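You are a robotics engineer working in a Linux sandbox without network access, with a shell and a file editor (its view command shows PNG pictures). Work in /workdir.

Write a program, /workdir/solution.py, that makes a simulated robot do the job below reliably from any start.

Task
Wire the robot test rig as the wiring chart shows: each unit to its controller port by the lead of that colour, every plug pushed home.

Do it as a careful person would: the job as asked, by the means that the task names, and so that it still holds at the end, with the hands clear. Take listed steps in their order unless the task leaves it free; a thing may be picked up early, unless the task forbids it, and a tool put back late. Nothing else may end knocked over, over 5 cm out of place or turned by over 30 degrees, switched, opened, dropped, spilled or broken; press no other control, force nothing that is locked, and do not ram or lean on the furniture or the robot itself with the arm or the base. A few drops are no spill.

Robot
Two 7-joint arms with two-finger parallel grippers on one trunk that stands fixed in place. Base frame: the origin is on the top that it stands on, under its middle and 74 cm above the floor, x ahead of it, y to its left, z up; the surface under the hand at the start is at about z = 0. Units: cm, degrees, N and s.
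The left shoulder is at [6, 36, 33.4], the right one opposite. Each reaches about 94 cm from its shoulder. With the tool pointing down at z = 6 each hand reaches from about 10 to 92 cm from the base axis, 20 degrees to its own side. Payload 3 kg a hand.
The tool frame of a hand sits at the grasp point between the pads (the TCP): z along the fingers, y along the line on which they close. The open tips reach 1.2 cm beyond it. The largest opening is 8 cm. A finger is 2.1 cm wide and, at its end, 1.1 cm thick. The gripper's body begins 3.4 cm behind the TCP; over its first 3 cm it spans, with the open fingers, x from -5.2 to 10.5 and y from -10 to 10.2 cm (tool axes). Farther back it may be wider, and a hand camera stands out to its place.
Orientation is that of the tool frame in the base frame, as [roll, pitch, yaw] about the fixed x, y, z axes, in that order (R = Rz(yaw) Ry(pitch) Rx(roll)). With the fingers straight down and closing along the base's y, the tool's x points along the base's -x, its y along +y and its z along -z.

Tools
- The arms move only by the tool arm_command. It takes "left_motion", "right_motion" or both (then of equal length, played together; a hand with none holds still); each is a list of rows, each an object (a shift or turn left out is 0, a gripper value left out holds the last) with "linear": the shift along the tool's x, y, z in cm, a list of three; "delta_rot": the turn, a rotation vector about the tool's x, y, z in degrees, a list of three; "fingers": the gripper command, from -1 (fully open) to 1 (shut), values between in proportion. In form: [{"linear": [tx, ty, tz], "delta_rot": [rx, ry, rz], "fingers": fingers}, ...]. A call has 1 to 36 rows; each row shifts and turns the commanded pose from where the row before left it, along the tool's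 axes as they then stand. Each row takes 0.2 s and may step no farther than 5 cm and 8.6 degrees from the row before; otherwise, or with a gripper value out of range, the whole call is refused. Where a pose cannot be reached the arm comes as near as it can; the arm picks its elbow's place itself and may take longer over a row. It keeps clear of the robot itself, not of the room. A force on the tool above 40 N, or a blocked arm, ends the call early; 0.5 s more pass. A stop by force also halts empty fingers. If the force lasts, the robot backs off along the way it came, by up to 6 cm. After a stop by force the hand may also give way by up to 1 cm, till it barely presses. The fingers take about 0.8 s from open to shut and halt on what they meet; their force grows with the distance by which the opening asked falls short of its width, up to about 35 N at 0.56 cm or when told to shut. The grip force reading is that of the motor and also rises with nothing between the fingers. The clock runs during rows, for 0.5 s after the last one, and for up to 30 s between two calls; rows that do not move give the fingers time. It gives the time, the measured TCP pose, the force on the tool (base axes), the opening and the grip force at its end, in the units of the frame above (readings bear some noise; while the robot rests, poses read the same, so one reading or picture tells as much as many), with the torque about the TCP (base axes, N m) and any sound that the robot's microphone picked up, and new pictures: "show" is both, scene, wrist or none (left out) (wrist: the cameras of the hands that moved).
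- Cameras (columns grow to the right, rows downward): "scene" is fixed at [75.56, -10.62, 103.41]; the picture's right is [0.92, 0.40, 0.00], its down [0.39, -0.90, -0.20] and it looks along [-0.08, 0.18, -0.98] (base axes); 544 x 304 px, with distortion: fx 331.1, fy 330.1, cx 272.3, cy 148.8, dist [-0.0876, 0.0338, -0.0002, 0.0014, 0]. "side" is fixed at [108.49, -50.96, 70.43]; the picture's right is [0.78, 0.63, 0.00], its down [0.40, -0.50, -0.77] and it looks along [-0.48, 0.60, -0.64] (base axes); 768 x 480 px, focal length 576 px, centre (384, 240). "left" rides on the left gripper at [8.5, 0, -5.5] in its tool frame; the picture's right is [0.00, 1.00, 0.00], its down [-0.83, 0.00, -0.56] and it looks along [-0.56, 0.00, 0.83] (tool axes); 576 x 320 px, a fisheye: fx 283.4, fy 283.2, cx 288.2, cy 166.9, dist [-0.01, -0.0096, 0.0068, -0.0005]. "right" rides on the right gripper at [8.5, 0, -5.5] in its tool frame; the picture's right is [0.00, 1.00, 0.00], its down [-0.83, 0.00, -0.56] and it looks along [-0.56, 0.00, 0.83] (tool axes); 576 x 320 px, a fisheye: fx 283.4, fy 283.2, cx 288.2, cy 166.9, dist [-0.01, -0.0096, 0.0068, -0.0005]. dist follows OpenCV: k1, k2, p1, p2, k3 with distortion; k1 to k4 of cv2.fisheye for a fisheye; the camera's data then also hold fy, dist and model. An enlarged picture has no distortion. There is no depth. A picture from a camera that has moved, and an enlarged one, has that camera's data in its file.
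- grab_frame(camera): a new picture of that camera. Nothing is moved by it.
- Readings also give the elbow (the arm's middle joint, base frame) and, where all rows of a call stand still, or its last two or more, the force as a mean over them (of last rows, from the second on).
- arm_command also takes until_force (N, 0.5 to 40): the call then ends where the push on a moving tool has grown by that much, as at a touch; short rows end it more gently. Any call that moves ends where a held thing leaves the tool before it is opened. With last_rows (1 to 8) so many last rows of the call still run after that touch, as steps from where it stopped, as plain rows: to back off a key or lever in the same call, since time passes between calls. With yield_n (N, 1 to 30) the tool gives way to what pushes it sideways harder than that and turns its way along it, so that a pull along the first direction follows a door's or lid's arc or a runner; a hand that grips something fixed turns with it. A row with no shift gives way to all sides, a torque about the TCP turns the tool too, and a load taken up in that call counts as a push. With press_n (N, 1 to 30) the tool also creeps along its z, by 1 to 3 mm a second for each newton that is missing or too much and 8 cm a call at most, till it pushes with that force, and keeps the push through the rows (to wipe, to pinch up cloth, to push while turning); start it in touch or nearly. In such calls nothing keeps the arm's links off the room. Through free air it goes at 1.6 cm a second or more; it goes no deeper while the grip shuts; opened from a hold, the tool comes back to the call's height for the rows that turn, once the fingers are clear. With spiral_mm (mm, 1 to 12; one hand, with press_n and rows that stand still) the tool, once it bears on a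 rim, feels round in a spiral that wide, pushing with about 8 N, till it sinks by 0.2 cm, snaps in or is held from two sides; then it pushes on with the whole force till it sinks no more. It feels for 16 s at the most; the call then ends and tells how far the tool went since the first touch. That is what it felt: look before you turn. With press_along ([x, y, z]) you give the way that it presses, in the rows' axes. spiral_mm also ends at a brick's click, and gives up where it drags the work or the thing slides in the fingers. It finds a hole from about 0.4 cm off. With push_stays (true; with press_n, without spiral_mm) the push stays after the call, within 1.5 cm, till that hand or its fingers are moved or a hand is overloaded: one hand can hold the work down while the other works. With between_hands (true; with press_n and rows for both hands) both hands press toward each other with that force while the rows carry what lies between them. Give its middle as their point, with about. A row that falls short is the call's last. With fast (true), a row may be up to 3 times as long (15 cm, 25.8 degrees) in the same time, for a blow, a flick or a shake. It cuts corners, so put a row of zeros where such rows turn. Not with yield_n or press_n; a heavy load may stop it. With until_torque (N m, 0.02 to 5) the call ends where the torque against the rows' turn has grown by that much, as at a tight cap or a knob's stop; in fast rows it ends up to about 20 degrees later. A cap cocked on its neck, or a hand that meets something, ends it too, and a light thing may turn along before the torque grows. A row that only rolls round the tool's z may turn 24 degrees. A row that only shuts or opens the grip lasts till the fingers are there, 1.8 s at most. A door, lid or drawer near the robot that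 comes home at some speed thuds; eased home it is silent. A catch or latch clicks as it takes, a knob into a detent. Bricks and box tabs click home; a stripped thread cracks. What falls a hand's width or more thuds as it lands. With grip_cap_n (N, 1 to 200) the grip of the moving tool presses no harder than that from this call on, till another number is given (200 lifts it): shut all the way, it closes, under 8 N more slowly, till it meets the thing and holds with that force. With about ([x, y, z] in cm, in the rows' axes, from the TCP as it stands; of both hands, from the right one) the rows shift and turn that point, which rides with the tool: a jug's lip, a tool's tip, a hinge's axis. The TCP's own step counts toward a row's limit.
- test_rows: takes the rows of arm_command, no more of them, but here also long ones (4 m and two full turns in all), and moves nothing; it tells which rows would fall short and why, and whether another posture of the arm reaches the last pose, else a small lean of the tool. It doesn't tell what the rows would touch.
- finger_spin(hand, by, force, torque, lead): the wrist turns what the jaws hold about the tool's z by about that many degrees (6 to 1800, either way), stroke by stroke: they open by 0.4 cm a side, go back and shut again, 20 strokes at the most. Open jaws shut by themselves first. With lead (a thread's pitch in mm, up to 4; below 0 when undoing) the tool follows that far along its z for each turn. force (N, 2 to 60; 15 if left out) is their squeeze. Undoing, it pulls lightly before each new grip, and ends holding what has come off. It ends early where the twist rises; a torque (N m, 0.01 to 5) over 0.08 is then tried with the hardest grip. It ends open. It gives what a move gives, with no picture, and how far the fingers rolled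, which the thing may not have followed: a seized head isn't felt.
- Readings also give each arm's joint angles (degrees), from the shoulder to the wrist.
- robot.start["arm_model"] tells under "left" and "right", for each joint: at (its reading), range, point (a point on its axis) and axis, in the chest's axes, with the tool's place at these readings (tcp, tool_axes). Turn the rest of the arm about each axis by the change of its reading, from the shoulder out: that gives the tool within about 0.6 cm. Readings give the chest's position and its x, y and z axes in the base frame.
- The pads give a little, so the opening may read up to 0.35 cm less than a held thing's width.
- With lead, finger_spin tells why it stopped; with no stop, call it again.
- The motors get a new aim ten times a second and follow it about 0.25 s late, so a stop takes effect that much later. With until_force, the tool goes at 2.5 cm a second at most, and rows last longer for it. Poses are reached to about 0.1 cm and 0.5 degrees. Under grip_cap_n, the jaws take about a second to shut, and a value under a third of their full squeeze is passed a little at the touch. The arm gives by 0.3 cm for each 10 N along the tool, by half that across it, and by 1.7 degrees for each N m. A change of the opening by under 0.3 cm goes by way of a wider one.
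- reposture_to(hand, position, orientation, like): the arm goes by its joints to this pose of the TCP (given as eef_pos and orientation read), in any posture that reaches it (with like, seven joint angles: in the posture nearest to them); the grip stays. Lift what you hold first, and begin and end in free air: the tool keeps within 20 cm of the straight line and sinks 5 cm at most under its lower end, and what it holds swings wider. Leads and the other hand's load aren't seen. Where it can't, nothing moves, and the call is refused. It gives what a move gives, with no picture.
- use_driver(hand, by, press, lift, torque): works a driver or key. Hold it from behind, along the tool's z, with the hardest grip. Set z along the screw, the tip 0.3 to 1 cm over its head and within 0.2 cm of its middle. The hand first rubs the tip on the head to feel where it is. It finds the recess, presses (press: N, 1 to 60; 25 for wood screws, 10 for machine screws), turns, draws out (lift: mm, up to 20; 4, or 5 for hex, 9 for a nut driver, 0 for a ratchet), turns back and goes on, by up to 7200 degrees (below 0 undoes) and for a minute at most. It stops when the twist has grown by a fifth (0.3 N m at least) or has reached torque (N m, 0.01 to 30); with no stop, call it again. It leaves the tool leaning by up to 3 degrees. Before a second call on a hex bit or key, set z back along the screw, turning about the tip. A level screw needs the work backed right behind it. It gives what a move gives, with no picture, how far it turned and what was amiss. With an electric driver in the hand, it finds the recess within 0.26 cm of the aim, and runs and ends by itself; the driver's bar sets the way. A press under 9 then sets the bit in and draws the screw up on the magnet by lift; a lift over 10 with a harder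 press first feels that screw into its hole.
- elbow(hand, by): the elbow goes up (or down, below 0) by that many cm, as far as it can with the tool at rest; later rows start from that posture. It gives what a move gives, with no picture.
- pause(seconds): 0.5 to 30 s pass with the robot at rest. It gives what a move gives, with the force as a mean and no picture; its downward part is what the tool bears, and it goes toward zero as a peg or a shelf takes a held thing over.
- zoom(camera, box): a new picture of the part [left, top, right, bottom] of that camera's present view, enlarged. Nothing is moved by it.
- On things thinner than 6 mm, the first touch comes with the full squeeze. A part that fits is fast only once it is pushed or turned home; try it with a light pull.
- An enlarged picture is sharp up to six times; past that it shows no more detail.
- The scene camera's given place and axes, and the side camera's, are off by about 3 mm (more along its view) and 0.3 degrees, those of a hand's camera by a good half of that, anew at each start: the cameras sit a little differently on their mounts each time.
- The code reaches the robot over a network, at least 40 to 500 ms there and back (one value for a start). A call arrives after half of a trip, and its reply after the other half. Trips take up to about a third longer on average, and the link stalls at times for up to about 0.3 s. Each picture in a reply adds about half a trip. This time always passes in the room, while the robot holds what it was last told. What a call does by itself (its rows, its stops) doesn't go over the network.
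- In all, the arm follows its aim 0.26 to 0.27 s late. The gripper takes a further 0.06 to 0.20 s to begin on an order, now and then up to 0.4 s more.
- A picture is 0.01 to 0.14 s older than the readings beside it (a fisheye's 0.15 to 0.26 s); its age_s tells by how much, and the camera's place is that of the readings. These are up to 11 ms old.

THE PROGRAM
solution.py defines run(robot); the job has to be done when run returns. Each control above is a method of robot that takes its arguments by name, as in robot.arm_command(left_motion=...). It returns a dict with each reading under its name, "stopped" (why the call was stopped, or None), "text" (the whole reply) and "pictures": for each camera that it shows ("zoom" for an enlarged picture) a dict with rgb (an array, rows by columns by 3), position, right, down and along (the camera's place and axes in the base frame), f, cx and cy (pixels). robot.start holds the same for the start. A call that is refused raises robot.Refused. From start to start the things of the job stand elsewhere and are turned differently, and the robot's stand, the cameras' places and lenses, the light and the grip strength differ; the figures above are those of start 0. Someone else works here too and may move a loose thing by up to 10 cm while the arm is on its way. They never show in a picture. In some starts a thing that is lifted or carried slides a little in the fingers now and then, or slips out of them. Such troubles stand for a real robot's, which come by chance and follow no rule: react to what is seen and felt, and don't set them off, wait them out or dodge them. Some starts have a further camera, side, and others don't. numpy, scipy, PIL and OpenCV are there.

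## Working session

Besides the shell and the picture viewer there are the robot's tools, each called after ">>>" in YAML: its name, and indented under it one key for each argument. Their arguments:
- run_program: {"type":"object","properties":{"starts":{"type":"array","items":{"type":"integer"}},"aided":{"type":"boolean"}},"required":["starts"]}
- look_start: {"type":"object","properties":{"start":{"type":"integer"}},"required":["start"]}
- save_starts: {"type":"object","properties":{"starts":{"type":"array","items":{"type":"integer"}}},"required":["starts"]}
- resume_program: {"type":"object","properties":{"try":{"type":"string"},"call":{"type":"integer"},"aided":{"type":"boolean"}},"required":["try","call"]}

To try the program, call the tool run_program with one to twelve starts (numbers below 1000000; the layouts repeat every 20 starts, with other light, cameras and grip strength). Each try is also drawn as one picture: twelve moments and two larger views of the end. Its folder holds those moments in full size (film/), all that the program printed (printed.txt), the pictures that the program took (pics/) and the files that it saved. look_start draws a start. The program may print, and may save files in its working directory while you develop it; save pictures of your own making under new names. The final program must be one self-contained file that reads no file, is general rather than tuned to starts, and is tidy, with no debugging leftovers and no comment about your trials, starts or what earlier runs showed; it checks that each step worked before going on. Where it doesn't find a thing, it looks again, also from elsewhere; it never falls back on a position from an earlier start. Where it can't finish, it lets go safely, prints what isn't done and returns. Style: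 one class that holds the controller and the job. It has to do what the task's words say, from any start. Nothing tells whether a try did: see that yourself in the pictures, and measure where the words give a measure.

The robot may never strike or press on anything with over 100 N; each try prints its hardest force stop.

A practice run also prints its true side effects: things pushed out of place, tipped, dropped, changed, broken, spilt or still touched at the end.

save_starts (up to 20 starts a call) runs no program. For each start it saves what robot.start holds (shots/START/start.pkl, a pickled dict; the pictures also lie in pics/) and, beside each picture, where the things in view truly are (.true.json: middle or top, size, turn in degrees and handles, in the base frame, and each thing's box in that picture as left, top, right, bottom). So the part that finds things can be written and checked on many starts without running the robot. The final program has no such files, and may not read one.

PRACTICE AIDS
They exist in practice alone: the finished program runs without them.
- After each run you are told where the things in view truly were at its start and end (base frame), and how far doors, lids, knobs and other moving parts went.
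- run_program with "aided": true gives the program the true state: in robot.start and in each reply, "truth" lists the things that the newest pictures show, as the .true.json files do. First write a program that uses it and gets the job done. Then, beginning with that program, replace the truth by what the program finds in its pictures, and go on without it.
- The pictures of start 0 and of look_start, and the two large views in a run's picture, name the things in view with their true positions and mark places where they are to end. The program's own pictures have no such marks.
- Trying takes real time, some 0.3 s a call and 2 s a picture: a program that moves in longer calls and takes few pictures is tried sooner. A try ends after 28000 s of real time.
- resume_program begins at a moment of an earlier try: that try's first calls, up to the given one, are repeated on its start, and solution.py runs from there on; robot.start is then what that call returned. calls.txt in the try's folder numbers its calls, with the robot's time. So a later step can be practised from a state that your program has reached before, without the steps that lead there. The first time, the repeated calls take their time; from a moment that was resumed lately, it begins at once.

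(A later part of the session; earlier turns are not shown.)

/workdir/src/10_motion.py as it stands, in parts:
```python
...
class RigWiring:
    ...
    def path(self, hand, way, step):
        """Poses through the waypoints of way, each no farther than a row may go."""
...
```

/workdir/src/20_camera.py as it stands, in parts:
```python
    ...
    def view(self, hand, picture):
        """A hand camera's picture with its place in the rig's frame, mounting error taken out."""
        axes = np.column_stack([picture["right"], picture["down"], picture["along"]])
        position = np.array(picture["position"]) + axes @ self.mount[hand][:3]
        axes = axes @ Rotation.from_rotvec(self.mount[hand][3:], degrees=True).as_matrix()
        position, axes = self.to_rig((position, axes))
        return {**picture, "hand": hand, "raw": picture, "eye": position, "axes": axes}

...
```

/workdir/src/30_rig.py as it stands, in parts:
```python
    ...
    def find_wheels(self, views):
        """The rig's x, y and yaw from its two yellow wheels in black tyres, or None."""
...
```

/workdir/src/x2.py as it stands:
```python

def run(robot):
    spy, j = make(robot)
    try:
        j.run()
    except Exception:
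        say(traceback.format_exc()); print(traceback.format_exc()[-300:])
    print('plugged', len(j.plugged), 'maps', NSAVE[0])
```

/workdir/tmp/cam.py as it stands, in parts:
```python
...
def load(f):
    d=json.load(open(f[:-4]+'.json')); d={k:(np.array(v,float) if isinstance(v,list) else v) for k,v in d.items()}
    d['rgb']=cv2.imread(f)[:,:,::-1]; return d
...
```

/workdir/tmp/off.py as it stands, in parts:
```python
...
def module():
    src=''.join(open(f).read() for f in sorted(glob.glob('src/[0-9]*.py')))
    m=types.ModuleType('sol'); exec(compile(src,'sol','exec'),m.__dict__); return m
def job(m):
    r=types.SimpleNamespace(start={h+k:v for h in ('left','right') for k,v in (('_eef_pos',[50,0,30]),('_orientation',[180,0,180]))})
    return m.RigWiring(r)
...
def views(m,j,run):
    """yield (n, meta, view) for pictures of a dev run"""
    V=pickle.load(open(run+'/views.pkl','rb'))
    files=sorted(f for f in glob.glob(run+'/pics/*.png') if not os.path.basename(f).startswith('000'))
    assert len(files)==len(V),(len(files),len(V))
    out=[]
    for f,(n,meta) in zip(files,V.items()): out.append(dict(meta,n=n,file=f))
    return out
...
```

```bash
cd /workdir && cat src/50_handle.py src/60_job.py dev.py x2.py
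```

```text
    # ------------------------------------------------------------------ handling a lead

    @staticmethod
    def other(hand):
        return HANDS[1 - HANDS.index(hand)]

    def grip_poses(self, hand, places, tilt, along=1.5):
        """The poses that grip what lies on the table so far along each place [x, y, heading]."""
        places = np.atleast_2d(places)
        return np.column_stack([self.around(places, [along], [0])[:, 0], np.full(len(places), 1.27 + 0.0145 * tilt),
                                self.unwrap(hand, places[:, 2]), np.full(len(places), tilt)])

    @staticmethod
    def socket_pose(socket, out, tilt):
        return np.array([out + 1.5, SOCKET_Y[socket], SOCKET_Z + 0.87, 0, tilt])

    def clutter(self, layers, place, along, inner, opening):
        """How much cable (cm2) lies where the fingers would come down and close around a place."""
        taken = np.max(list(layers.values()), 0)
        across = np.arange(inner, opening / 2 + 1.5, CELL)
        points = self.around(place, along + np.arange(-1.5, 1.25, CELL), np.r_[-across, across])
        return np.clip(2 * self.at(taken, points) - 0.6, 0, 1).sum(-1) * CELL ** 2

    def is_clear(self, layers, colour, plug):
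        """Whether a plug can be gripped without another lead's cable."""
        foreign = np.max([layers[other] for other in COLOURS if other != colour], 0)
        covered = (self.at(foreign, self.around(plug, np.arange(0.3, 2.8, CELL), np.arange(-0.4, 0.5, CELL))) > 0.6).sum()
        return covered < 8 and self.clutter(layers, plug, 1.5, 0.95, OPENING) < 0.15

    def inserter(self, plug, socket):
        """The hand and tilt with which a plug can be taken to its socket, or None."""
        for hand in HANDS[::1 if self.origin[1] + SOCKET_Y[socket] > 0 else -1]:
            for tilt in (17, 21):
                poses = [self.grip_poses(hand, plug, tilt)[0], self.socket_pose(socket, 0.2, tilt), self.socket_pose(socket, 5, tilt)]
                if self.fits(hand, poses).all() and abs(poses[0][3]) < 170:
                    return hand, tilt
        return None

    def look_closely(self, hand, colour, plug):
        """Looks at a plug from nearby: its place and the map of what lies around it."""
        pose = self.grip_poses(hand, plug, 0, along=0.5)[0] + 12 * RISE
        self.move({hand: [[*pose[:2], 20, *pose[3:]], pose], self.other(hand): self.rest(self.other(hand))}, opening=8)
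        layers = self.draw_map([self.zoom(hand, (188, 10, 388, 210))])
        near = [found for found in self.find_plugs(layers, colour) if np.linalg.norm(found[:2] - plug[:2]) < 2]
        if not near:
            raise Trouble("the plug is no longer there")
        found = min(near, key=lambda found: np.linalg.norm(found[:2] - plug[:2]))
        return found + 0.25 * self.bearing(found[2]), layers

    def grip(self, hand, pose, opening, widths):
        """Comes down around something and shuts the fingers; its width has to lie within widths."""
        self.move({hand: pose + 6 * RISE}, opening=opening)
        self.settle_at(hand, pose + 1.8 * RISE)
        self.move({hand: self.pose(hand) - (self.here(hand)[0][2] - pose[2]) * RISE}, step=0.6, touch=True, until_force=6)
        if self.here(hand)[0][2] > pose[2] + 0.5:
            raise Trouble("the fingers came down on something")
        self.move({hand: self.pose(hand)}, opening=0)
        if not widths[0] < self.reading[hand + "_width"] < widths[1]:
            raise Trouble("the grip missed")

    def carry(self, hand, way):
        """Takes what is held through the waypoints, and gives up where the lead catches."""
        self.move({hand: way}, step=2.5, until_force=7)

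    def let_go(self, hand, **options):
        """Opens the fingers a little and draws the hand back along them."""
        self.move({hand: self.pose(hand)}, opening=OPENING, **options)
        pose = self.pose(hand)
        back = np.array([*self.bearing(pose[3])[:2] * np.tan(np.radians(pose[4])), 1, 0, 0])
        self.move({hand: [pose + back * [1.2, 1.2, 0.6, 0, 0], pose + 3 * back, pose + 3 * back + (11 - pose[2]) * RISE]}, **options)

    def held_plug(self, hand):
        """How the plug sits in the hand: its front from the TCP, in axes that lie level, and its pitch."""
        position, axes = self.here(hand)
        level = Rotation.from_euler("z", np.arctan2(axes[1, 0], axes[0, 0])).as_matrix()
        view = self.zoom(hand, (228, 200, 348, 320))
        front, pitch, sharpness = self.fit_plug(view, position + level @ [-1.5, 0, -0.95], level, (1.0, 0.2, 0.8, 15))
        if sharpness < 0.4:
            raise Trouble("the plug is not seen in the hand")
        return (front - position) @ level * [1, 0, 1], pitch

    def plug_in(self, hand, tilt, colour, plug, socket):
        """Takes a plug from the table and pushes it home in its socket."""
        plug, layers = self.look_closely(hand, colour, plug)
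        pose = self.grip_poses(hand, plug, tilt)[0]
        if not (self.is_clear(layers, colour, plug) and self.fits(hand, pose).all()):
            return False
        self.grip(hand, pose, OPENING, (0.9, 1.4))
        raised = pose + (CARRY_Z - pose[2]) * RISE
        before = self.socket_pose(socket, 4.5, tilt)
        above = before + (CARRY_Z - before[2]) * RISE
        aside = np.array([max(raised[0], 8), *above[1:]])
        self.carry(hand, [raised, (raised + aside * 3) / 4, above, before + RISE])
        self.push_home(hand, colour, socket)
        self.plugged.add(socket)
        self.let_go(hand)
        return True

    def push_home(self, hand, colour, socket):
        """Aims the held plug at its socket and presses until it is fast."""
        mouth = np.array([0, SOCKET_Y[socket], SOCKET_Z])
        for force in (22, 28, 34):
            offset, pitch = self.held_plug(hand)
            say("held", offset, round(pitch, 1))
            pose = self.pose(hand)
            tilt = np.clip(pose[4] - pitch, 15, 30) if abs(pitch) > 4 else max(pose[4], 16)
            offset = Rotation.from_euler("y", tilt - pose[4], degrees=True).apply(offset)
            home = np.array([*(mouth - offset), 0, tilt])
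            self.settle_at(hand, home + [PIN[colour] + 0.6, 0, 0, 0, 0])
            if self.press(hand, force, home):
                return
            self.move({hand: self.pose(hand) + [2.5, 0, 0, 0, 0]}, step=0.5)
            self.move({hand: home + [4.5, 0, 0.6, 0, 0]})
        raise Trouble("the plug did not go in")

    def press(self, hand, force, home):
        """Presses the held plug into the socket before it; tells whether it is home and fast."""
        inward = self.here(hand)[1].T @ [-1, 0, 0]
        self.move({hand: self.pose(hand)}, touch=True, press_n=force, press_along=inward.tolist(), spiral_mm=4)
        snapped = "snap" in self.reading["text"]
        say("pressed", self.here(hand)[0] - home[:3], snapped)
        if not snapped and self.here(hand)[0][0] > home[0] + 0.1:
            return False
        self.move({hand: self.pose(hand) + [0.4, 0, 0, 0, 0]}, step=0.04, touch=True, until_force=3)
        return "force on the tool changed" in (self.reading["stopped"] or "")

    def plan_shift(self, layers, colour, cable, socket, anchor):
        """A hand, its grip on the lead near a plug, and where to take that so the plug can be taken up.

        anchor is the socket that holds the lead's other end, or None.
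        """
        foreign = np.max([layers[other] for other in COLOURS if other != colour], 0)
        room = distance_transform_edt(np.maximum(foreign, self.far_part(layers[colour], cable)) < 0.5) * CELL
        goals = np.stack(np.meshgrid(np.arange(5, 24.1, 1.5), np.arange(-40, 40.1, 1.5), np.arange(-90, 91, 15.0)), -1).reshape(-1, 3)
        goals[:, :2] += self.chance.uniform(-0.7, 0.7, 2)
        space = self.at(room, self.around(goals, [0, 1.5, 3], [0])).min(1)
        usable = np.zeros(len(goals), bool)
        for hand in HANDS:
            if self.fits(hand, self.socket_pose(socket, 5, 17)).all():
                margin = goals - [0, 0, 15 * SIDE[hand]]
                usable |= self.fits(hand, self.grip_poses(hand, margin, 17)) & self.fits(hand, self.grip_poses(hand, goals, 17, 3.0))
        tail = cable[min(30, len(cable) - 1), :2]
        natural = np.degrees(np.arctan2(tail[1] - goals[:, 1], tail[0] - goals[:, 0]))
        travel = np.linalg.norm(goals[:, :2] - cable[0, :2], axis=1)
        cost = (0.3 * travel + 0.1 * abs(goals[:, 1] - SOCKET_Y[socket]) + 0.05 * abs((goals[:, 2] - natural + 180) % 360 - 180)
                + 12 * np.maximum(3.6 - space, 0) + 40 * ~usable + 2 * np.maximum(4 - travel, 0)
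                + 1.0 * np.maximum(4 - (goals[:, 0] - cable[0, 0]), 0) * (travel < 12))
        if anchor is not None:
            rear = self.around(goals, [6], [0])[:, 0]
            cost += 20 * np.maximum(np.linalg.norm(rear - [6, SOCKET_Y[anchor]], axis=1) - 26, 0)
        best = (np.inf, None)
        for index in [3, *range(10, min(len(cable), 50))]:
            along, place = index / 2, cable[index]
            if index == 3:
                crowd = 0.0 if self.is_clear(layers, colour, cable[0]) else np.inf
            else:
                crowd = self.clutter(layers, place, 0, 0.55, 1.6) + (self.at(layers[colour], cable[index - 2:index + 3]) < 0.5).sum()
            ends = np.column_stack([self.around(goals, [along], [0])[:, 0], goals[:, 2]])
            turn = (goals[:, 2] - cable[0, 2] + 180) % 360 - 180
            for hand in HANDS:
                for flip in (0, 180):
                    start = self.grip_poses(hand, place + [0, 0, flip], 0, 0)[0]
                    penalty = 1.5 * along + 60 * crowd + 0.01 * abs(start[3]) - 0.03 * SIDE[hand] * (start[1] + self.origin[1])
                    if penalty > best[0] or not self.fits(hand, start).all():
                        continue
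                    poses = self.grip_poses(hand, ends, 0, 0)
                    poses[:, 3] = start[3] + turn
                    total = np.where(self.fits(hand, poses) & (ends[:, 0] < TABLE_EDGE - 3), cost + penalty, np.inf)
                    if total.min() < best[0]:
                        best = (total.min(), (hand, along, start, poses[total.argmin()]))
        if best[1] is None:
            raise Trouble("the lead cannot be gripped anywhere")
        say("shift plan", round(best[0], 1), best[1])
        return best[1]

    def far_part(self, layer, cable):
        """A lead's layer without the stretch next to one plug."""
        layer = layer.copy()
        cells = np.round((cable[:30, 1::-1] - MAP_CORNER[::-1]) / CELL).astype(np.int32)
        return cv2.polylines(layer, [cells], False, 0.0, 17)

    def shift(self, layers, colour, cable, socket, anchor):
        """Lays a plug where it is free and within reach of a hand that reaches its socket."""
        hand, along, start, end = self.plan_shift(layers, colour, cable, socket, anchor)
        self.move({hand: [*start[:2], 20, *start[3:]], self.other(hand): self.rest(self.other(hand))})
        if along < PLUG_LENGTH:
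            self.grip(hand, start, OPENING, (0.9, 1.4))
        else:
            self.grip(hand, start - 0.1 * RISE, 1.6, (-1, 0.6))
        self.carry(hand, [start + 3.5 * RISE, end + 3.5 * RISE])
        self.move({hand: end + 0.3 * RISE}, step=1.0, touch=True, until_force=5)
        self.let_go(hand)

    def recover(self):
        """Lays down whatever a hand holds and takes both hands up."""
        for hand in HANDS:
            pose = self.pose(hand)
            if pose[2] > 13:
                continue
            if self.reading[hand + "_width"] < 1.5:
                pose[0] = max(pose[0], 9)
                self.move({hand: pose}, touch=True, until_force=8)
                pose = self.pose(hand)
                self.move({hand: pose + (2.0 - pose[2]) * RISE}, step=1.0, touch=True, until_force=5)
            self.let_go(hand, touch=True)

    # ------------------------------------------------------------------ the job

    def open_sockets(self, colour):
        return [socket for socket in self.wiring[colour] if socket not in self.plugged]

    def next_lead(self, layers, colours):
        """The lead that will, once it is wired, lie over the fewest loose plugs."""
        plugs = {colour: self.find_plugs(layers, colour)[:2] for colour in colours}

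        def covered(colour):
            low, high = SOCKET_Y[self.wiring[colour]]
            return sum(1 / (1 + np.exp(abs(plug[1] - (low + high) / 2) - (high - low) / 2 - 2))
                       for other in colours if other != colour for plug in plugs[other])
        return min(colours, key=covered)

    def next_end(self, layers, colour):
        """The cable from the plug that is to go in next, and its socket.

        The two ends keep their sides, so that the lead is not twisted, and the one that moves
        away from the other goes first.
        """
        sockets = self.open_sockets(colour)
        cables = [self.trace(layers, colour, plug) for plug in self.find_plugs(layers, colour)[:len(sockets)]]
        if not cables:
            raise Trouble(f"no {colour} plug is in sight")
        if len(sockets) == 1:
            return cables[0], sockets[0]
        bends = [cable[-1, 2] - cable[0, 2] for cable in cables]
        if len(cables) == 1:
            return cables[0], sockets[int(bends[0] < 0)]
        lean = bends[0] - bends[1] + 10 * (cables[1][0, 1] - cables[0][0, 1]) / 6
        right, left = cables if lean > 0 else cables[::-1]
        if right[0, 1] - SOCKET_Y[sockets[0]] > SOCKET_Y[sockets[1]] - left[0, 1]:
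            return right, sockets[0]
        return left, sockets[1]

    def advance(self, layers, colour):
        """Plugs in one end of a lead, or lays it where that can be done."""
        cable, socket = self.next_end(layers, colour)
        choice = self.inserter(cable[0], socket)
        say("==", colour, "to", socket, "plug", cable[0], len(cable), choice, self.is_clear(layers, colour, cable[0]), np.array(self.scores[-2:]))
        save(self, layers, cable)
        if choice and self.is_clear(layers, colour, cable[0]) and self.plug_in(*choice, colour, cable[0], socket):
            return
        anchors = [other for other in self.wiring[colour] if other in self.plugged]
        self.shift(layers, colour, cable, socket, anchors[0] if anchors else None)

    def wire(self):
        colour, setbacks = None, 0
        for _ in range(30):
            colours = [name for name in COLOURS if self.open_sockets(name)]
            if not colours:
                return
            try:
                layers = self.survey(setbacks)
                if colour not in colours:
                    colour = self.next_lead(layers, colours)
                self.advance(layers, colour)
                setbacks = 0
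            except Trouble as trouble:
                say("TROUBLE", trouble)
                setbacks += 1
                self.recover()

    def run(self):
        self.find_rig()
        self.read_chart()
        self.wire()
        save(self, self.survey())
        self.move({hand: self.rest(hand) for hand in HANDS})cat: dev.py: No such file or directory
cat: x2.py: No such file or directory
```

```bash
cd /workdir && cat src/dev.py src/x2.py; for f in ev.py mm.sh hv.py lm.py off.py mo.py; do echo "#### $f"; cat tmp/$f; done; ls runs; ls runs/009_start3 | head -60
```

```text
# ---- dev logging
import pickle, time, traceback
LOG = open('log.txt', 'w')
np.set_printoptions(precision=2, suppress=True, linewidth=200)
def say(*a): print(*a, file=LOG, flush=True)
class Spy:
    def __init__(s, r): s._r = r; s.start = r.start; s.Refused = r.Refused; s.n = 0; s.job = None; s.truth = r.start.get('truth'); s.views = {}
    def __getattr__(s, name):
        f = getattr(s._r, name)
        def call(**k):
            s.n += 1
            try: out = f(**k)
            except s.Refused as e:
                say(f'#{s.n} {name} REFUSED {e}'); raise
            j = s.job
            if out.get('truth'): s.truth = out['truth']
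            if name in ('zoom', 'grab_frame'):
                s.views[s.n] = dict(hand=k['camera'], truth=out.get('truth'), origin=j.origin.copy(), axes=j.axes.copy(), mount={h: m.copy() for h, m in j.mount.items()}, frames={h: j.measured_frame(h) for h in HANDS}, by=[f.name for f in traceback.extract_stack()[-5:-1]], plugged=set(j.plugged))
                pickle.dump(s.views, open('views.pkl', 'wb'))
                say(f'#{s.n} {name} {k}')
            elif name == 'test_rows': pass
            else:
                t = f'#{s.n} t={out["time_s"]:.0f}'
                for h in HANDS:
                    if h + '_motion' in k or k.get('hand') == h:
                        p, R = j.to_rig((np.array(out[h + '_eef_pos']), Rotation.from_euler('xyz', out[h + '_orientation'], degrees=True).as_matrix()))
                        e = Rotation.from_matrix(R).as_euler('ZYX', degrees=True)
                        t += f' {h[0]}{len(k.get(h + "_motion", []))} {np.array([*p, *e[:2]])} err{np.array(out[h + "_eef_pos"]) - j.aim[h][0]} F{out[h + "_force"]} w{out[h + "_width"]}'
                        if QS: t += f' q{np.round(out[h + "_joint angles"]).astype(int)} el{np.round(out[h + "_elbow"]).astype(int)}'
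                o = {a: b for a, b in k.items() if 'motion' not in a}
                o.pop('press_along', None)
                say(t, o or '', 'STOP ' + out['stopped'].split(';')[0][11:] if out['stopped'] else '', *[x for x in out['text'].split('\n') if 'heard' in x or 'first touch' in x])
            return out
        return call
QS = False
def make(robot):
    spy = Spy(robot); job = RigWiring(spy); spy.job = job
    return spy, job
PAL = dict(red=(0,0,220), yellow=(0,200,230), green=(0,170,0), blue=(230,80,0), purple=(170,0,150), white=(255,255,255))
NSAVE = [0]
def save(j, L, cable=()):
    im = np.full(MAP_SHAPE + (3,), 90, np.float32)
    for c in L: im += L[c][..., None] * (np.array(PAL[c]) - im)
    im = im.astype(np.uint8)
    px = lambda p: tuple(((np.array(p[:2]) - MAP_CORNER) / CELL)[::-1].round().astype(int).tolist())
    for p in cable: cv2.circle(im, px(p), 0, (0, 0, 0), -1)
    if len(cable): cv2.circle(im, px(cable[0]), 9, (255, 255, 0), 2)
    for i, y in enumerate(SOCKET_Y): cv2.circle(im, px([0, y]), 4, (0, 255, 0) if i in j.plugged else (0, 0, 0), -1)
    NSAVE[0] += 1
    cv2.putText(im, f'{NSAVE[0]} #{j.robot.n}', (5, 30), 0, 1, (255, 0, 255), 2)
    cv2.imwrite(f'map{NSAVE[0]:02d}.png', im[:360, 60:980])
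    pickle.dump(dict(layers={c: (v * 255).astype(np.uint8) for c, v in L.items()}, plugged=set(j.plugged), origin=j.origin, axes=j.axes, mount=j.mount, wiring=j.wiring), open(f'map{NSAVE[0]:02d}.pkl', 'wb'))

def run(robot):
    spy, j = make(robot)
    try:
        j.run()
    except Exception:
        say(traceback.format_exc()); print(traceback.format_exc()[-300:])
    print('plugged', len(j.plugged), 'maps', NSAVE[0])
#### ev.py
import sys,re
for run in sys.argv[1:]:
    print(run); n=0; line=''
    for l in open(run+'/log.txt'):
        l=l.strip()
        if l.startswith('=='):
            if line: print(line)
            n+=1; l=re.sub(r'\s+',' ',l); l=re.sub(r"(-?\d+\.\d)\d",r"\1",l.replace("plug ","").replace("'","").replace('True','T').replace('False','F')); l=l[:l.rfind('[')]
            line=f'{n}{l[2:]}'
        elif l.startswith('shift plan'):
            m=re.findall(r'-?\d+\.\d*',l); h=re.search('left|right',l).group()[0]
            line+=f' SHIFT{m[0]} {h} s{m[1]} ->({float(m[7]):.0f},{float(m[8]):.0f},{float(m[10]):.0f})'
        elif l.startswith('held'): line+=' h'+re.sub(r'\s+',' ',l[5:]).replace(' -0. ',' ').replace(' 0. ',' ')
        elif l.startswith('pressed'): line+=' p'+l[9:].split()[0]+(' snap' if 'True' in l else ' NOSNAP')
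        elif l.startswith('TROUBLE'): line+=' !!'+l[8:].split(';')[0].replace('stopped in ','').replace('the force on the tool ','F ')[:70]
        elif 'passed its limit' in l or 'blocked' in l: line+=' **LIMIT'+l.split()[0]
        elif l.startswith('note'): line+=' '+l
    print(line)
#### mm.sh
#!/bin/bash
# mm.sh run cols scale n n n...
r=$1; c=$2; s=$3; shift 3
python3 tmp/mo.py $c $s $(for n in "$@"; do printf "runs/$r/map%02d.png " $n; done)
#### hv.py
from off import *
import fv
from scipy.spatial.transform import Rotation as R
m=module(); j=job(m); m.say=print
np.set_printoptions(precision=2,suppress=True)
ims=[]
for run in sys.argv[1:]:
    for meta in views(m,j,run):
        if 'held_plug' not in meta['by']: continue
        v=getview(j,meta); p,A=j.to_rig(meta['frames'][meta['hand']])
        lv=R.from_euler('z',np.arctan2(A[1,0],A[0,0])).as_matrix()
        f,pi,s=j.fit_plug(v,p+lv@[-1.5,0,-.85],lv,(1,.2,.8,15))
        tr=''
        for t in meta['truth'] or []:
            if 'plug' in t['name']:
                c=t['name'][:-5]
                q=j.axes.T@(np.array(t['centre'])-j.origin)+j.bearing(t['yaw']-90)*(m.PIN[c]-(3.6+m.PIN[c])/2)
                if np.linalg.norm(q-f)<1.5: tr=f'{c} true {(q-p)@lv} tilt {t["tilt"]} err {f-q}'
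        print(run[5:],meta['hand'][0],(f-p)@lv,round(pi,1),round(s,2),tr)
        ims.append(fv.draw(j,v,f,lv,pi)[60:500,130:440])
n=min(len(ims),18); ims=ims[:n]+[ims[0]*0]*(-n%6)
cv2.imwrite('tmp/m.jpg',np.vstack([np.hstack(ims[i:i+6]) for i in range(0,len(ims),6)]))
#### lm.py
from off import *
PAL=dict(red=(0,0,220),yellow=(0,200,230),green=(0,170,0),blue=(230,80,0),purple=(170,0,150),white=(255,255,255))
def render(m,j,L,plugs=None,traces=None,marks=()):
    im=np.full(m.MAP_SHAPE+(3,),90,np.float32)
    for c in L: im+=L[c][...,None]*(np.array(PAL[c])-im)
    im=im.astype(np.uint8)
    def px(p): return tuple(((np.array(p[:2])-m.MAP_CORNER)/m.CELL)[::-1].round().astype(int).tolist())
    for t in traces or []:
        for p in t: cv2.circle(im,px(p),0,(0,0,0),-1)
    for p in plugs or []:
        q=j.around(p,[-.3,3],[-.9,.9])[[0,1,3,2]]
        for a,b in ((0,1),(1,2),(3,0)): cv2.line(im,px(q[a]),px(q[b]),(255,255,0),1)
    for p in marks: cv2.circle(im,px(p),4,(255,0,255),1)
    return im
if __name__=='__main__':
    m=module(); j=job(m); np.set_printoptions(precision=2,suppress=True)
    ims=[]
    for run in sys.argv[1:]:
        if '006_' in run:
            j=job(m)
            ld=lambda h,f: j.view(h,load(run+'/pics/'+f))
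            j.set_frame(*j.find_wheels([ld('left','001_left.png'),ld('right','001_right.png')]))
            vs=[ld('left','003_zoom.png'),ld('right','004_zoom.png')]; T=[]
        else:
            V=[v for v in views(m,j,run) if 'zoom' in v['file'] and 'find_rig' not in v['by'] and 'read_chart' not in v['by']]
            vs=[getview(j,v) for v in V[:2]]; T=[t for v in V[:2] for t in v['truth'] if 'plug' in t['name']]
        t0=time.time(); L=j.draw_map(vs); t1=time.time()
        P=[];TR=[];s=''
        for c in m.COLOURS:
            j.scores=[]
            pl=j.find_plugs(L,c); P+=pl; TR+=[j.trace(L,c,p) for p in pl[:1]]
            s+=f' {c[0]}{np.array(j.scores)}'
            for p in pl:
                for t in T:
                    q=j.axes.T@(np.array(t['centre'])-j.origin)+j.bearing(t['yaw']-90)*(m.PIN[c]-(3.6+m.PIN[c])/2)
                    if t['name']==c+' plug' and np.linalg.norm(q[:2]-p[:2])<2:
                        e=np.array([*(p[:2]-q[:2]),(p[2]-t['yaw']+270)%360-180])
                        if np.abs(e/[.6,.3,4]).max()>1: s+=f'!{e}'
                        break
        print(run[5:],s,f'{t1-t0:.1f} {time.time()-t1:.1f}')
        im=render(m,j,L,P,TR); cv2.putText(im,run[5:],(5,390),0,.6,(255,0,255),1); ims.append(im)
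    ims+=[ims[0]*0]*(len(ims)%2)
    cv2.imwrite('tmp/m.jpg',np.vstack([np.hstack(ims[i:i+2]) for i in range(0,len(ims),2)]),[1,90])
#### off.py
import sys,glob,types,time; sys.path.insert(0,'tmp')
from cam import load
import numpy as np, cv2
def module():
    src=''.join(open(f).read() for f in sorted(glob.glob('src/[0-9]*.py')))
    m=types.ModuleType('sol'); exec(compile(src,'sol','exec'),m.__dict__); return m
def job(m):
    r=types.SimpleNamespace(start={h+k:v for h in ('left','right') for k,v in (('_eef_pos',[50,0,30]),('_orientation',[180,0,180]))})
    return m.RigWiring(r)
import pickle,os
def views(m,j,run):
    """yield (n, meta, view) for pictures of a dev run"""
    V=pickle.load(open(run+'/views.pkl','rb'))
    files=sorted(f for f in glob.glob(run+'/pics/*.png') if not os.path.basename(f).startswith('000'))
    assert len(files)==len(V),(len(files),len(V))
    out=[]
    for f,(n,meta) in zip(files,V.items()): out.append(dict(meta,n=n,file=f))
    return out
def getview(j,meta):
    j.origin,j.axes,j.mount=meta['origin'],meta['axes'],meta['mount']; j.plugged=meta['plugged']
    p=load(meta['file']); p['rgb']=np.ascontiguousarray(p['rgb'])
    return j.view(meta['hand'],p)
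#### mo.py
import sys,cv2,numpy as np
def mont(files,out,cols=2,scale=1.0):
    ims=[]
    for f in files:
        im=cv2.imread(f)
        if scale!=1: im=cv2.resize(im,None,fx=scale,fy=scale,interpolation=cv2.INTER_CUBIC if scale>1 else cv2.INTER_AREA)
        cv2.putText(im,f.split('/')[-1][:-4],(5,15),0,0.5,(255,0,255),1)
        ims.append(im)
    H=max(i.shape[0] for i in ims);W=max(i.shape[1] for i in ims)
    rows=(len(ims)+cols-1)//cols
    M=np.zeros((rows*H,cols*W,3),np.uint8)
    for j,i in enumerate(ims): M[(j//cols)*H:(j//cols)*H+i.shape[0],(j%cols)*W:(j%cols)*W+i.shape[1]]=i
    cv2.imwrite(out,M,[1,93])
if __name__=='__main__':
    mont(sys.argv[3:],'tmp/m.jpg',int(sys.argv[1]),float(sys.argv[2]))
002_start0
003_start0
004_start0
005_start0
005_start20
006_start1
006_start12
006_start16
006_start17
006_start19
006_start2
006_start25
006_start33
006_start4
006_start51
006_start7
006_start9
007_start0
007_start10
007_start3
007_start5
007_start6
007_start8
008_start0
008_start20
008_start3
009_start0
009_start10
009_start3
009_start5
009_start6
009_start8
calls.txt
film
film.png
log.txt
map01.pkl
map01.png
map02.pkl
map02.png
map03.pkl
map03.png
map04.pkl
map04.png
map05.pkl
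map05.png
map06.pkl
map06.png
map07.pkl
map07.png
map08.pkl
map08.png
map09.pkl
map09.png
map10.pkl
map10.png
map11.pkl
map11.png
map12.pkl
map12.png
map13.pkl
map13.png
map14.pkl
map14.png
map15.pkl
map15.png
map16.pkl
map16.png
map17.pkl
map17.png
map18.pkl
map18.png
map19.pkl
map19.png
map20.pkl
map20.png
map21.pkl
map21.png
map22.pkl
map22.png
map23.pkl
map23.png
map24.pkl
map24.png
map25.pkl
map25.png
map26.pkl
map26.png
map27.pkl
map27.png
map28.pkl
map28.png
```

```bash
cd /workdir && python3 tmp/ev.py runs/009_start3 runs/009_start6 | cut -c1-200 | head -150
```

```text
runs/009_start3
1 yellow to 5 [ 13.5 -13.4 -13.6] 76 (left, 17) T  h[-1.42 -0.81] 0.5 p-0.14 snap
2 yellow to 1 [ 12.2 -20.0 54.6] 76 (right, 17) T  h[-1.4 -0.85] 0.3 p-0.19 snap
3 blue to 2 [12.5 15. 16.0] 76 (left, 17) T  h[-1.73 -1.17] -0.2 p-0.47 snap
4 blue to 7 [ 9.9 18.7 -67.0] 76 None F  SHIFT20.0 l s5.0 ->(22,-1,218)
5 blue to 7 [17.0 -0.6 3.3] 76 (left, 17) F  SHIFT20.7 l s9.5 ->(15,6,18)
6 blue to 7 [8.7 6.6 9.4] 76 (left, 17) F  SHIFT101.5 l s5.5 ->(23,0,83)
7 blue to 7 [19.6 -2.8 52.2] 57 (left, 17) F  SHIFT186.7 l s5.0 ->(18,-17,80) !!the fingers came down on something
8 blue to 7 [19.4 -2.7 46.6] 63 (left, 17) F  SHIFT168.3 l s5.0 ->(19,-17,76)
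9 blue to 7 [ 17.2 -21.5 65.9] 55 (left, 17) F  SHIFT135.9 l s5.0 ->(16,5,-48) !!the fingers came down on something
10 blue to 7 [ 16.9 -20.9 57.7] 55 (left, 17) F  SHIFT140.5 r s5.5 ->(15,4,-67)
11 blue to 7 [ 10.1 5.9 -17.4] 15 (left, 17) T  h[-1.46 -0.94] -1.3 p-0.19 snap
12 green to 6 [ 0.3 15.4 -36.1] 76 None T  !!the lead cannot be gripped anywhere
13 green to 6 [ 0.4 15.4 -36.5] 76 None T  !!the lead cannot be gripped anywhere
14 green to 6 [ 0.2 15.5 -35.7] 76 None T  !!the lead cannot be gripped anywhere
15 green to 6 [ 0.4 15.5 -36.9] 76 None T  !!the lead cannot be gripped anywhere
16 green to 6 [ 0.4 15.5 -36.6] 76 None T  !!the lead cannot be gripped anywhere
17 green to 6 [ 0.4 15.4 -36.7] 76 None T  !!the lead cannot be gripped anywhere
18 green to 6 [ 0.3 15.5 -36.5] 76 None T  !!the lead cannot be gripped anywhere
19 green to 6 [ 0.4 15.5 -37.0] 76 None T  !!the lead cannot be gripped anywhere
20 green to 6 [ 0.4 15.4 -36.4] 76 None T  !!the lead cannot be gripped anywhere
21 green to 6 [ 0.4 15.4 -36.6] 76 None T  !!the lead cannot be gripped anywhere
22 green to 6 [ 0.3 15.5 -36.8] 76 None T  !!the lead cannot be gripped anywhere
23 green to 6 [ 0.4 15.5 -37.0] 76 None T  !!the lead cannot be gripped anywhere
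24 green to 6 [ 0.4 15.5 -36.6] 76 None T  !!the lead cannot be gripped anywhere
25 green to 6 [ 0.4 15.4 -36.8] 76 None T  !!the lead cannot be gripped anywhere
26 green to 6 [ 0.3 15.5 -36.4] 76 None T  SHIFT250.5 l s20.5 ->(25,17,0) !!row 5 (left hand): F changed by as much as was asked
27 green to 6 [ 0.9 17.1 -46.9] 76 None T  SHIFT28.3 l s15.5 ->(19,5,123)
28 green to 10 [ 22.5 12.7 -89.7] 76 None T  SHIFT8.6 l s1.5 ->(13,17,150)
29 green to 6 [ 1.7 14.1 -37.2] 76 None T  SHIFT15.8 l s8.5 ->(13,5,-23)
30 green to 10 [ 14.4 13.1 -69.2] 76 None F  SHIFT15.6 l s6.5 ->(25,11,154)
runs/009_start6
1 purple to 11 [ 9.6 -30.4 41.9] 76 None T  SHIFT15.7 r s1.5 ->(11,-10,-165)
2 purple to 11 [ 8.4 -9.3 -14.6] 76 (left, 17) T  h[-1.67 -0.84] 0.5 p-0.06 snap
3 purple to 8 [17.9 -2.5 98.2] 76 (left, 17) F  SHIFT25.0 l s11.5 ->(19,12,-18)
4 purple to 8 [11.5 9.8 53.2] 76 (left, 17) F  SHIFT21.5 l s11.0 ->(25,21,-16) **LIMIT#68 !!row 1 (left hand): F passed its limit at 40 N (the readings are from a
5 purple to 8 [11.5 9.9 51.7] 76 (left, 17) F  SHIFT21.3 l s11.0 ->(26,22,-13)
6 purple to 8 [15.1 20.5 36.6] 76 (left, 17) T  h[-1.38 -0.99] -0.2 p-0.09 snap
7 yellow to 5 [ 11.5 -16.1 80.1] 76 (left, 17) F  SHIFT15.2 r s6.0 ->(21,-15,-2)
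8 yellow to 5 [ 15.1 -14.2 -3.2] 76 (right, 17) F  SHIFT10.4 r s5.5 ->(25,-14,-12)
9 yellow to 5 [ 19.7 -12.2 -9.3 ] 76 (right, 17) T  h[-1.45 -0.91] 0.3 p-0.11 snap
10 yellow to 1 [ 15.4 -17.4 67.0] 76 None T  SHIFT7.4 r s1.5 ->(21,-19,-150)
11 yellow to 1 [ 20.1 -20.8 74.7] 76 None T  SHIFT7.3 r s1.5 ->(11,-13,-150)
12 yellow to 1 [ 8.5 -14.7 31.6] 76 (right, 17) T  h[-1.46 -0.81] 0.0 p-0.07 snap
13 red to 0 [12.5 0.7 4.1] 76 (right, 17) F  SHIFT22.5 r s11.0 ->(18,-6,20)
14 red to 0 [ 7.0 -4.4 -8.4] 76 (right, 17) F  SHIFT24.7 r s12.5 ->(20,-8,26)
15 red to 0 [ 8.6 -4.9 -6.0] 76 (right, 17) F  SHIFT22.6 r s10.5 ->(19,-9,26)
16 red to 0 [ 10.5 -4.8 -29.9] 76 (right, 17) F  SHIFT19.4 r s9.0 ->(13,-15,21)
17 red to 0 [ 5.0 -14.3 -1.8] 76 (right, 17) T  h[-1.58 -0.89] -0.1 p-0.18 snap
18 red to 3 [ 18.4 1.0 -93.0] 76 (right, 17) T  h[-1.27 -0.88] -0.3 p-0.03 snap
19 blue to 2 [ 3.8 2.8 16.5] 76 (right, 21) T  h[-1.45 -0.88] -0.4 p-0.09 snap
20 blue to 7 [ 3.8 8.6 -51.3] 76 None F  SHIFT18.2 r s9.5 ->(15,-4,-83)
21 blue to 7 [ 13.8 5.7 -86.5] 76 (right, 17) T  h[-1.54 -1.33] -0.5 p-0.08 snap
22 white to 9 [ 1.4 -1.6 -2.9] 76 (left, 21) F  SHIFT21.7 r s10.5 ->(17,-3,-90) !!row 15 (right hand): F changed by as much as was asked
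23 white to 9 [ 9.1 4.8 -48.3] 76 (left, 17) F  SHIFT24.2 r s14.0 ->(19,-7,-58)
24 white to 9 [ 10.0 3.5 -40.8] 76 (left, 17) F  SHIFT22.7 r s13.0 ->(19,-6,-78)
25 white to 9 [ 11.7 4.0 -47.4] 76 (left, 17) T  SHIFT5.3 r s1.5 ->(17,5,-75)
26 white to 9 [ 16.8 6.4 -73.9] 76 (right, 17) T  h[-1.31 -0.81] -0.4 p0.12 snap
27 white to 4 [ 4.1 -5.6 40.5 ] 76 None T  SHIFT19.1 l s7.0 ->(22,-0,86) !!row 6 (left hand): F changed by as much as was asked **LIMIT#407 !!row 2 (left hand): F passed its limit at 49 N (the reading
28 white to 4 [11.7 -6.0 63.3] 76 (right, 17) F  SHIFT11.6 l s5.0 ->(20,-3,90) !!row 4 (left hand): F changed by as much as was asked
29 white to 4 [13.6 -6.3 70.4] 76 (left, 17) F  SHIFT17.0 l s9.0 ->(21,1,90)
```

View /workdir/start0/pics/000_side.png

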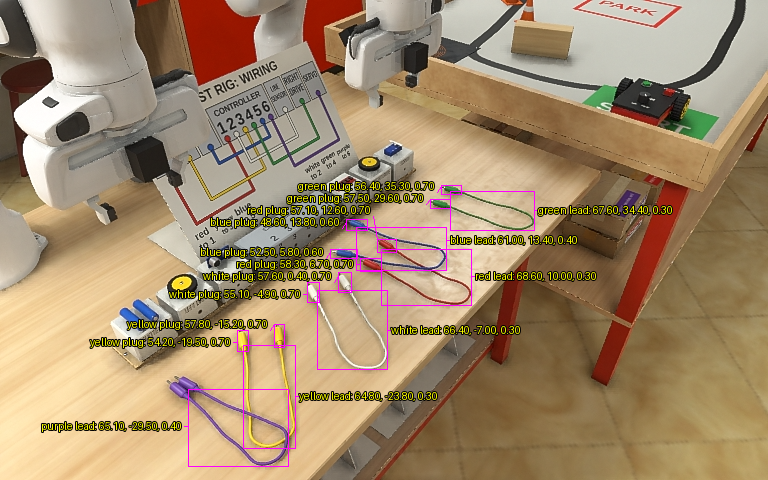

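```bash
cd /workdir && python3 tmp/lm.py runs/006_* runs/007_* 2>&1 | cut -c1-160; python3 -c "
import cv2
im=cv2.imread('tmp/m.jpg'); print(im.shape)
cv2.imwrite('tmp/m.jpg', cv2.resize(im,None,fx=0.62,fy=0.62,interpolation=cv2.INTER_AREA))"
```

```text
006_start1  r[0.92 0.89] y[0.94 0.93] g[0.91 0.91] b[0.91 0.91] p[0.94 0.9 ] w[0.92 0.9 ] 0.3 1.0
006_start12  r[0.91 0.9 ] y[0.86 0.86] g[0.91 0.9 ] b[0.93 0.9 ] p[0.92 0.87] w[0.94 0.93] 0.3 1.0
006_start16  r[0.69] y[0.9  0.85] g[0.94 0.93] b[0.93 0.92] p[0.94 0.94] w[0.92 0.74] 0.3 1.1
006_start17  r[0.94 0.82] y[0.93 0.93] g[0.92 0.9 ] b[0.95 0.95] p[0.93 0.92] w[0.95 0.93] 0.4 0.9
006_start19  r[0.94 0.94] y[0.93 0.92] g[0.92 0.9 ] b[0.95 0.92] p[0.93 0.93] w[0.94 0.93] 0.3 1.0
006_start2  r[0.94 0.93] y[0.91 0.89] g[0.92 0.92] b[0.94 0.93] p[0.94 0.93] w[0.94 0.94] 0.3 1.1
006_start25  r[0.93 0.9 ] y[0.91 0.9 ] g[0.93 0.92] b[0.91 0.9 ] p[0.94 0.92] w[0.94 0.91] 0.3 0.9
006_start33  r[0.94 0.93] y[0.92 0.92] g[0.93 0.93] b[0.93 0.88] p[0.94 0.92] w[0.93 0.91] 0.4 1.0
006_start4  r[0.93 0.88] y[0.92 0.89] g[0.94 0.92] b[0.92 0.92] p[0.92 0.9 ] w[0.94 0.93] 0.3 1.0
006_start51  r[0.93 0.92] y[0.92 0.91] g[0.89 0.88] b[0.91 0.9 ] p[0.92 0.92] w[0.93 0.93] 0.4 1.0
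006_start7  r[0.88 0.86] y[0.88 0.86] g[0.91 0.89] b[0.94 0.93] p[0.92 0.91] w[0.94 0.93] 0.4 1.0
006_start9  r[0.94 0.94] y[0.9  0.87] g[0.92 0.91] b[0.93 0.92] p[0.93 0.93] w[0.93 0.92] 0.4 1.0
007_start0  r[0.95 0.94] y[0.87 0.85] g[0.94 0.93] b[0.93 0.91] p[0.86 0.86] w[0.93 0.92] 0.4 1.0
007_start10  r[0.95 0.94] y[0.9  0.87] g[0.89 0.87] b[0.91 0.9 ] p[0.93 0.93] w[0.93 0.89] 0.4 0.9
007_start3  r[0.94 0.94] y[0.94 0.93] g[0.88 0.87] b[0.9 0.9] p[0.93 0.93] w[0.94 0.87] 0.4 0.9
007_start5  r[0.93 0.9 ] y[0.91 0.9 ] g[0.91 0.91] b[0.93 0.92] p[0.94 0.93] w[0.95 0.92] 0.4 1.0
007_start6  r[0.93 0.93] y[0.92 0.9 ] g[0.9  0.88] b[0.91 0.9 ] p[0.93 0.93] w[0.92 0.85] 0.4 1.3
007_start8  r[0.94 0.94] y[0.93 0.92] g[0.93 0.9 ] b[0.93 0.92] p[0.94 0.93] w[0.94 0.93] 0.4 1.2
(3600, 2080, 3)
```

View /workdir/tmp/m.jpg

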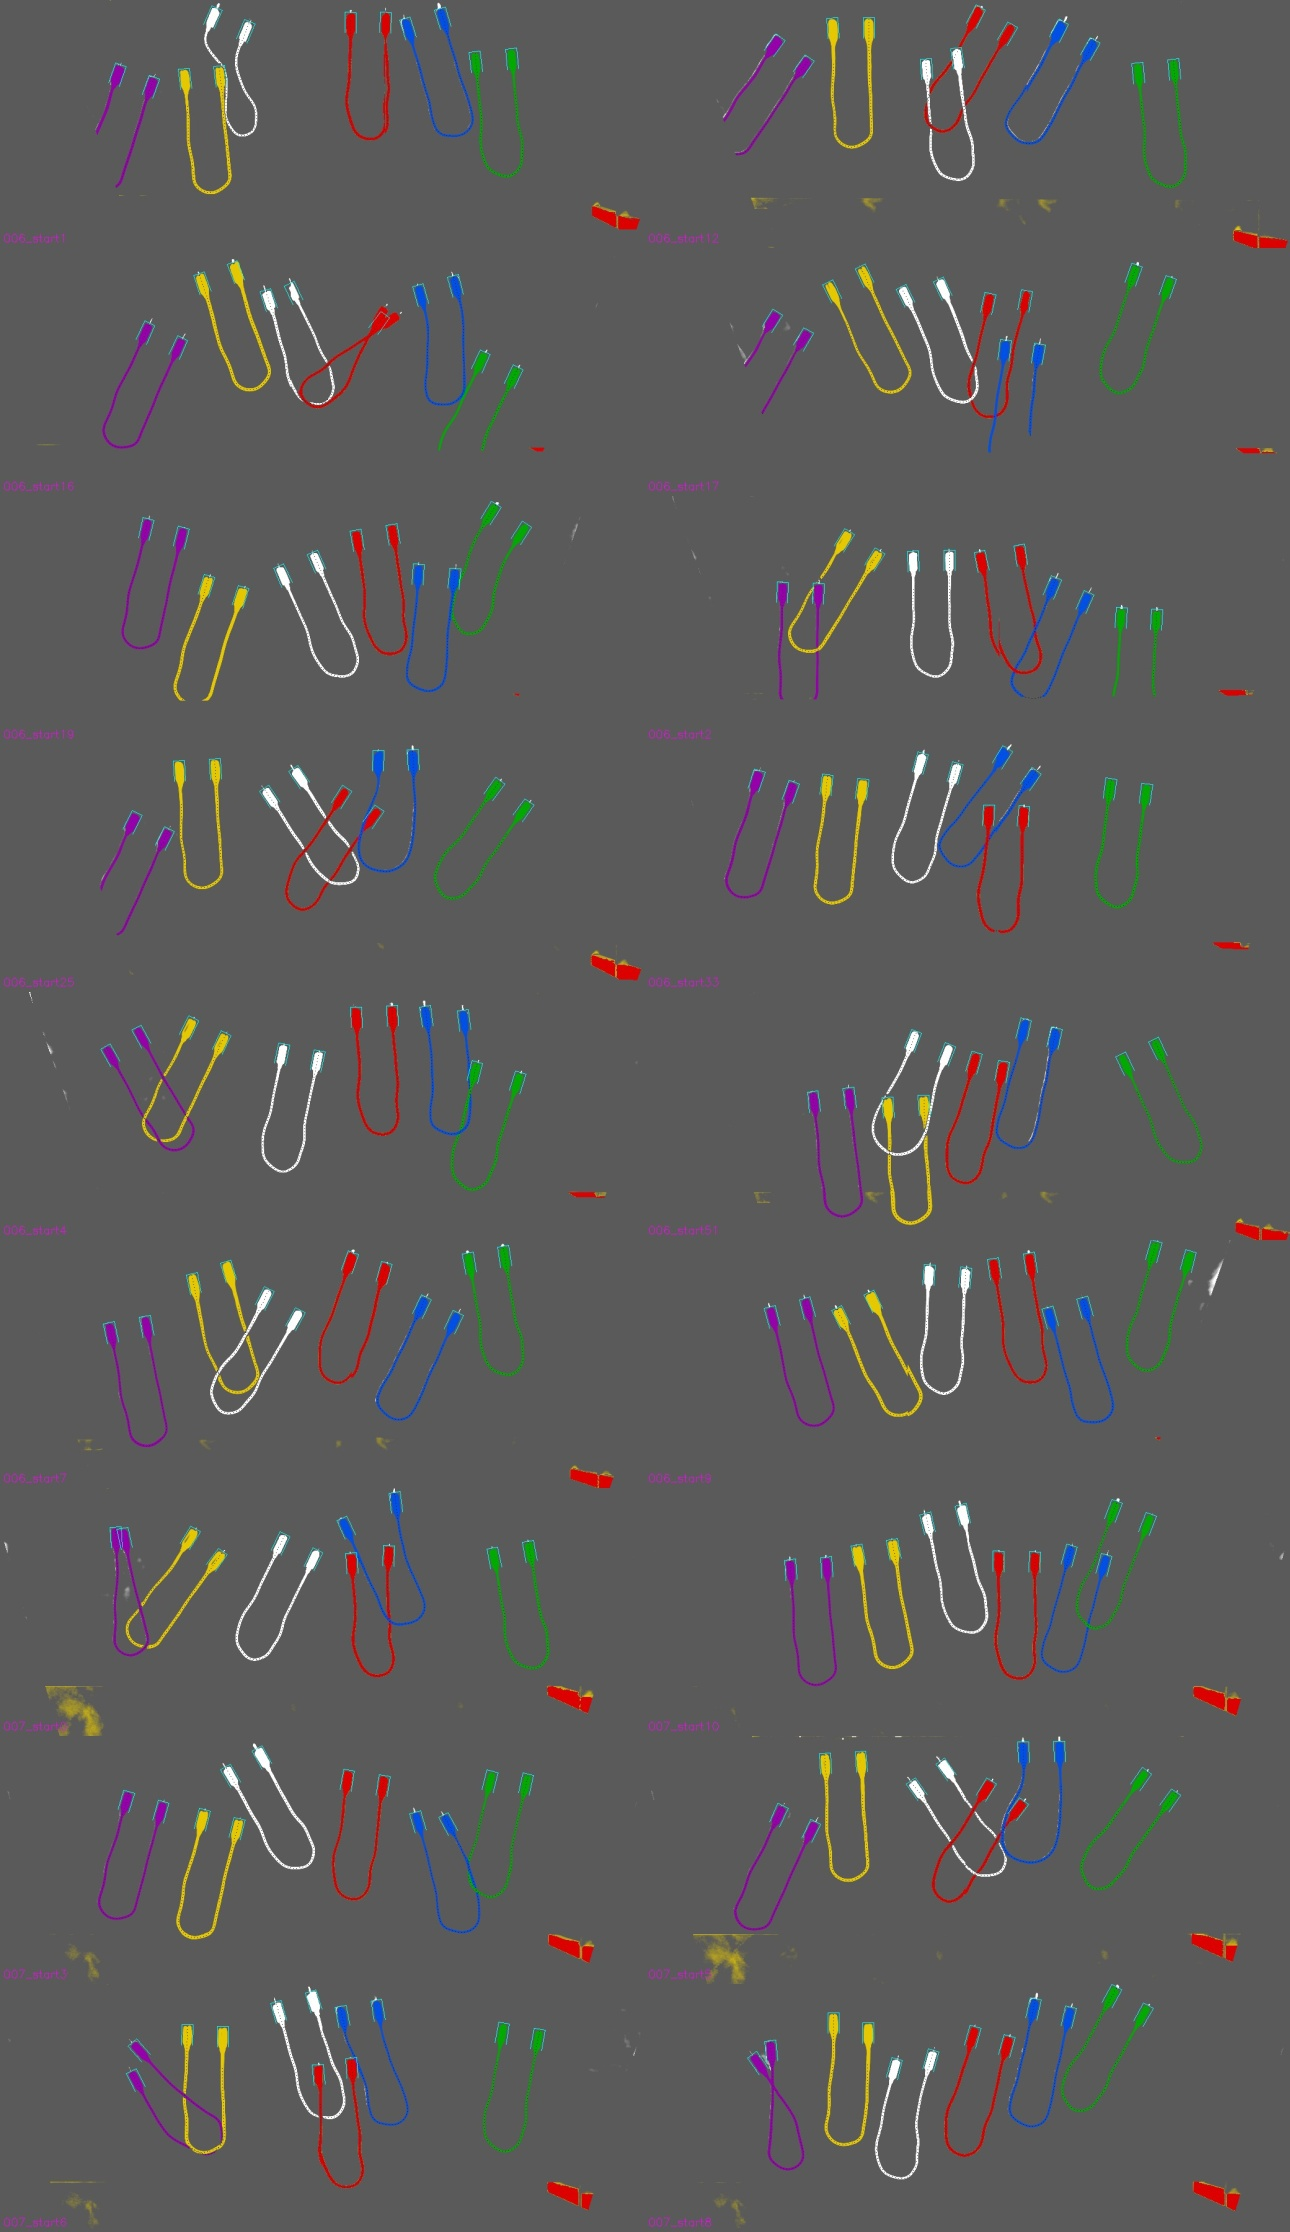

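```bash
cd /workdir && ls shots/2/pics shots/17/pics shots/16/pics; python3 tmp/mo.py 2 1.3 shots/2/pics/000_scene.png shots/17/pics/000_scene.png shots/16/pics/000_scene.png shots/11/pics/000_scene.png shots/19/pics/000_scene.png shots/4/pics/000_scene.png; cd /workdir; python3 - <<'E'
import sys; sys.path.insert(0,'tmp')
from off import *
m=module()
for run in sorted(glob.glob('runs/006_*')):
    j=job(m); ld=lambda h,f: j.view(h,load(run+'/pics/'+f))
    print(run, np.round(j.find_wheels([ld('left','001_left.png'),ld('right','001_right.png')]),1))
for run in sorted(glob.glob('runs/007_*')):
    V=pickle.load(open(run+'/views.pkl','rb')); print(run, np.round(list(V.values())[-1]['origin'],1))
E
```

```text
shots/16/pics:
000_left.json
000_left.png
000_left.true.json
000_right.json
000_right.png
000_right.true.json
000_scene.json
000_scene.png
000_scene.true.json
000_side.json
000_side.png
000_side.true.json

shots/17/pics:
000_left.json
000_left.png
000_left.true.json
000_right.json
000_right.png
000_right.true.json
000_scene.json
000_scene.png
000_scene.true.json
000_side.json
000_side.png
000_side.true.json

shots/2/pics:
000_left.json
000_left.png
000_left.true.json
000_right.json
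000_right.png
000_right.true.json
000_scene.json
000_scene.png
000_scene.true.json
000_side.json
000_side.png
000_side.true.json
runs/006_start1 [41.4 -2.9 -0.3]
runs/006_start12 [36.2 -2.7  0.3]
runs/006_start16 [46.1 11.9  0.5]
runs/006_start17 [45.8 -2.9  0.3]
runs/006_start19 [46.  16.8 -0.8]
runs/006_start2 [46.1  2.2 -0.5]
runs/006_start25 [41.1 -3.2  0.5]
runs/006_start33 [45.8  2.2  0.3]
runs/006_start4 [45.9  2.2  0.5]
runs/006_start51 [36.1 -2.8  0. ]
runs/006_start7 [36.1  2.2  0. ]
runs/006_start9 [45.8 16.8 -0.3]
runs/007_start0 [46.1  2.   0. ]
runs/007_start10 [41. 17.  0.]
runs/007_start3 [46.1  7.   0. ]
runs/007_start5 [41.  -3.1  0. ]
runs/007_start6 [46.1 -2.9  0. ]
runs/007_start8 [41. -3.  0.]
```

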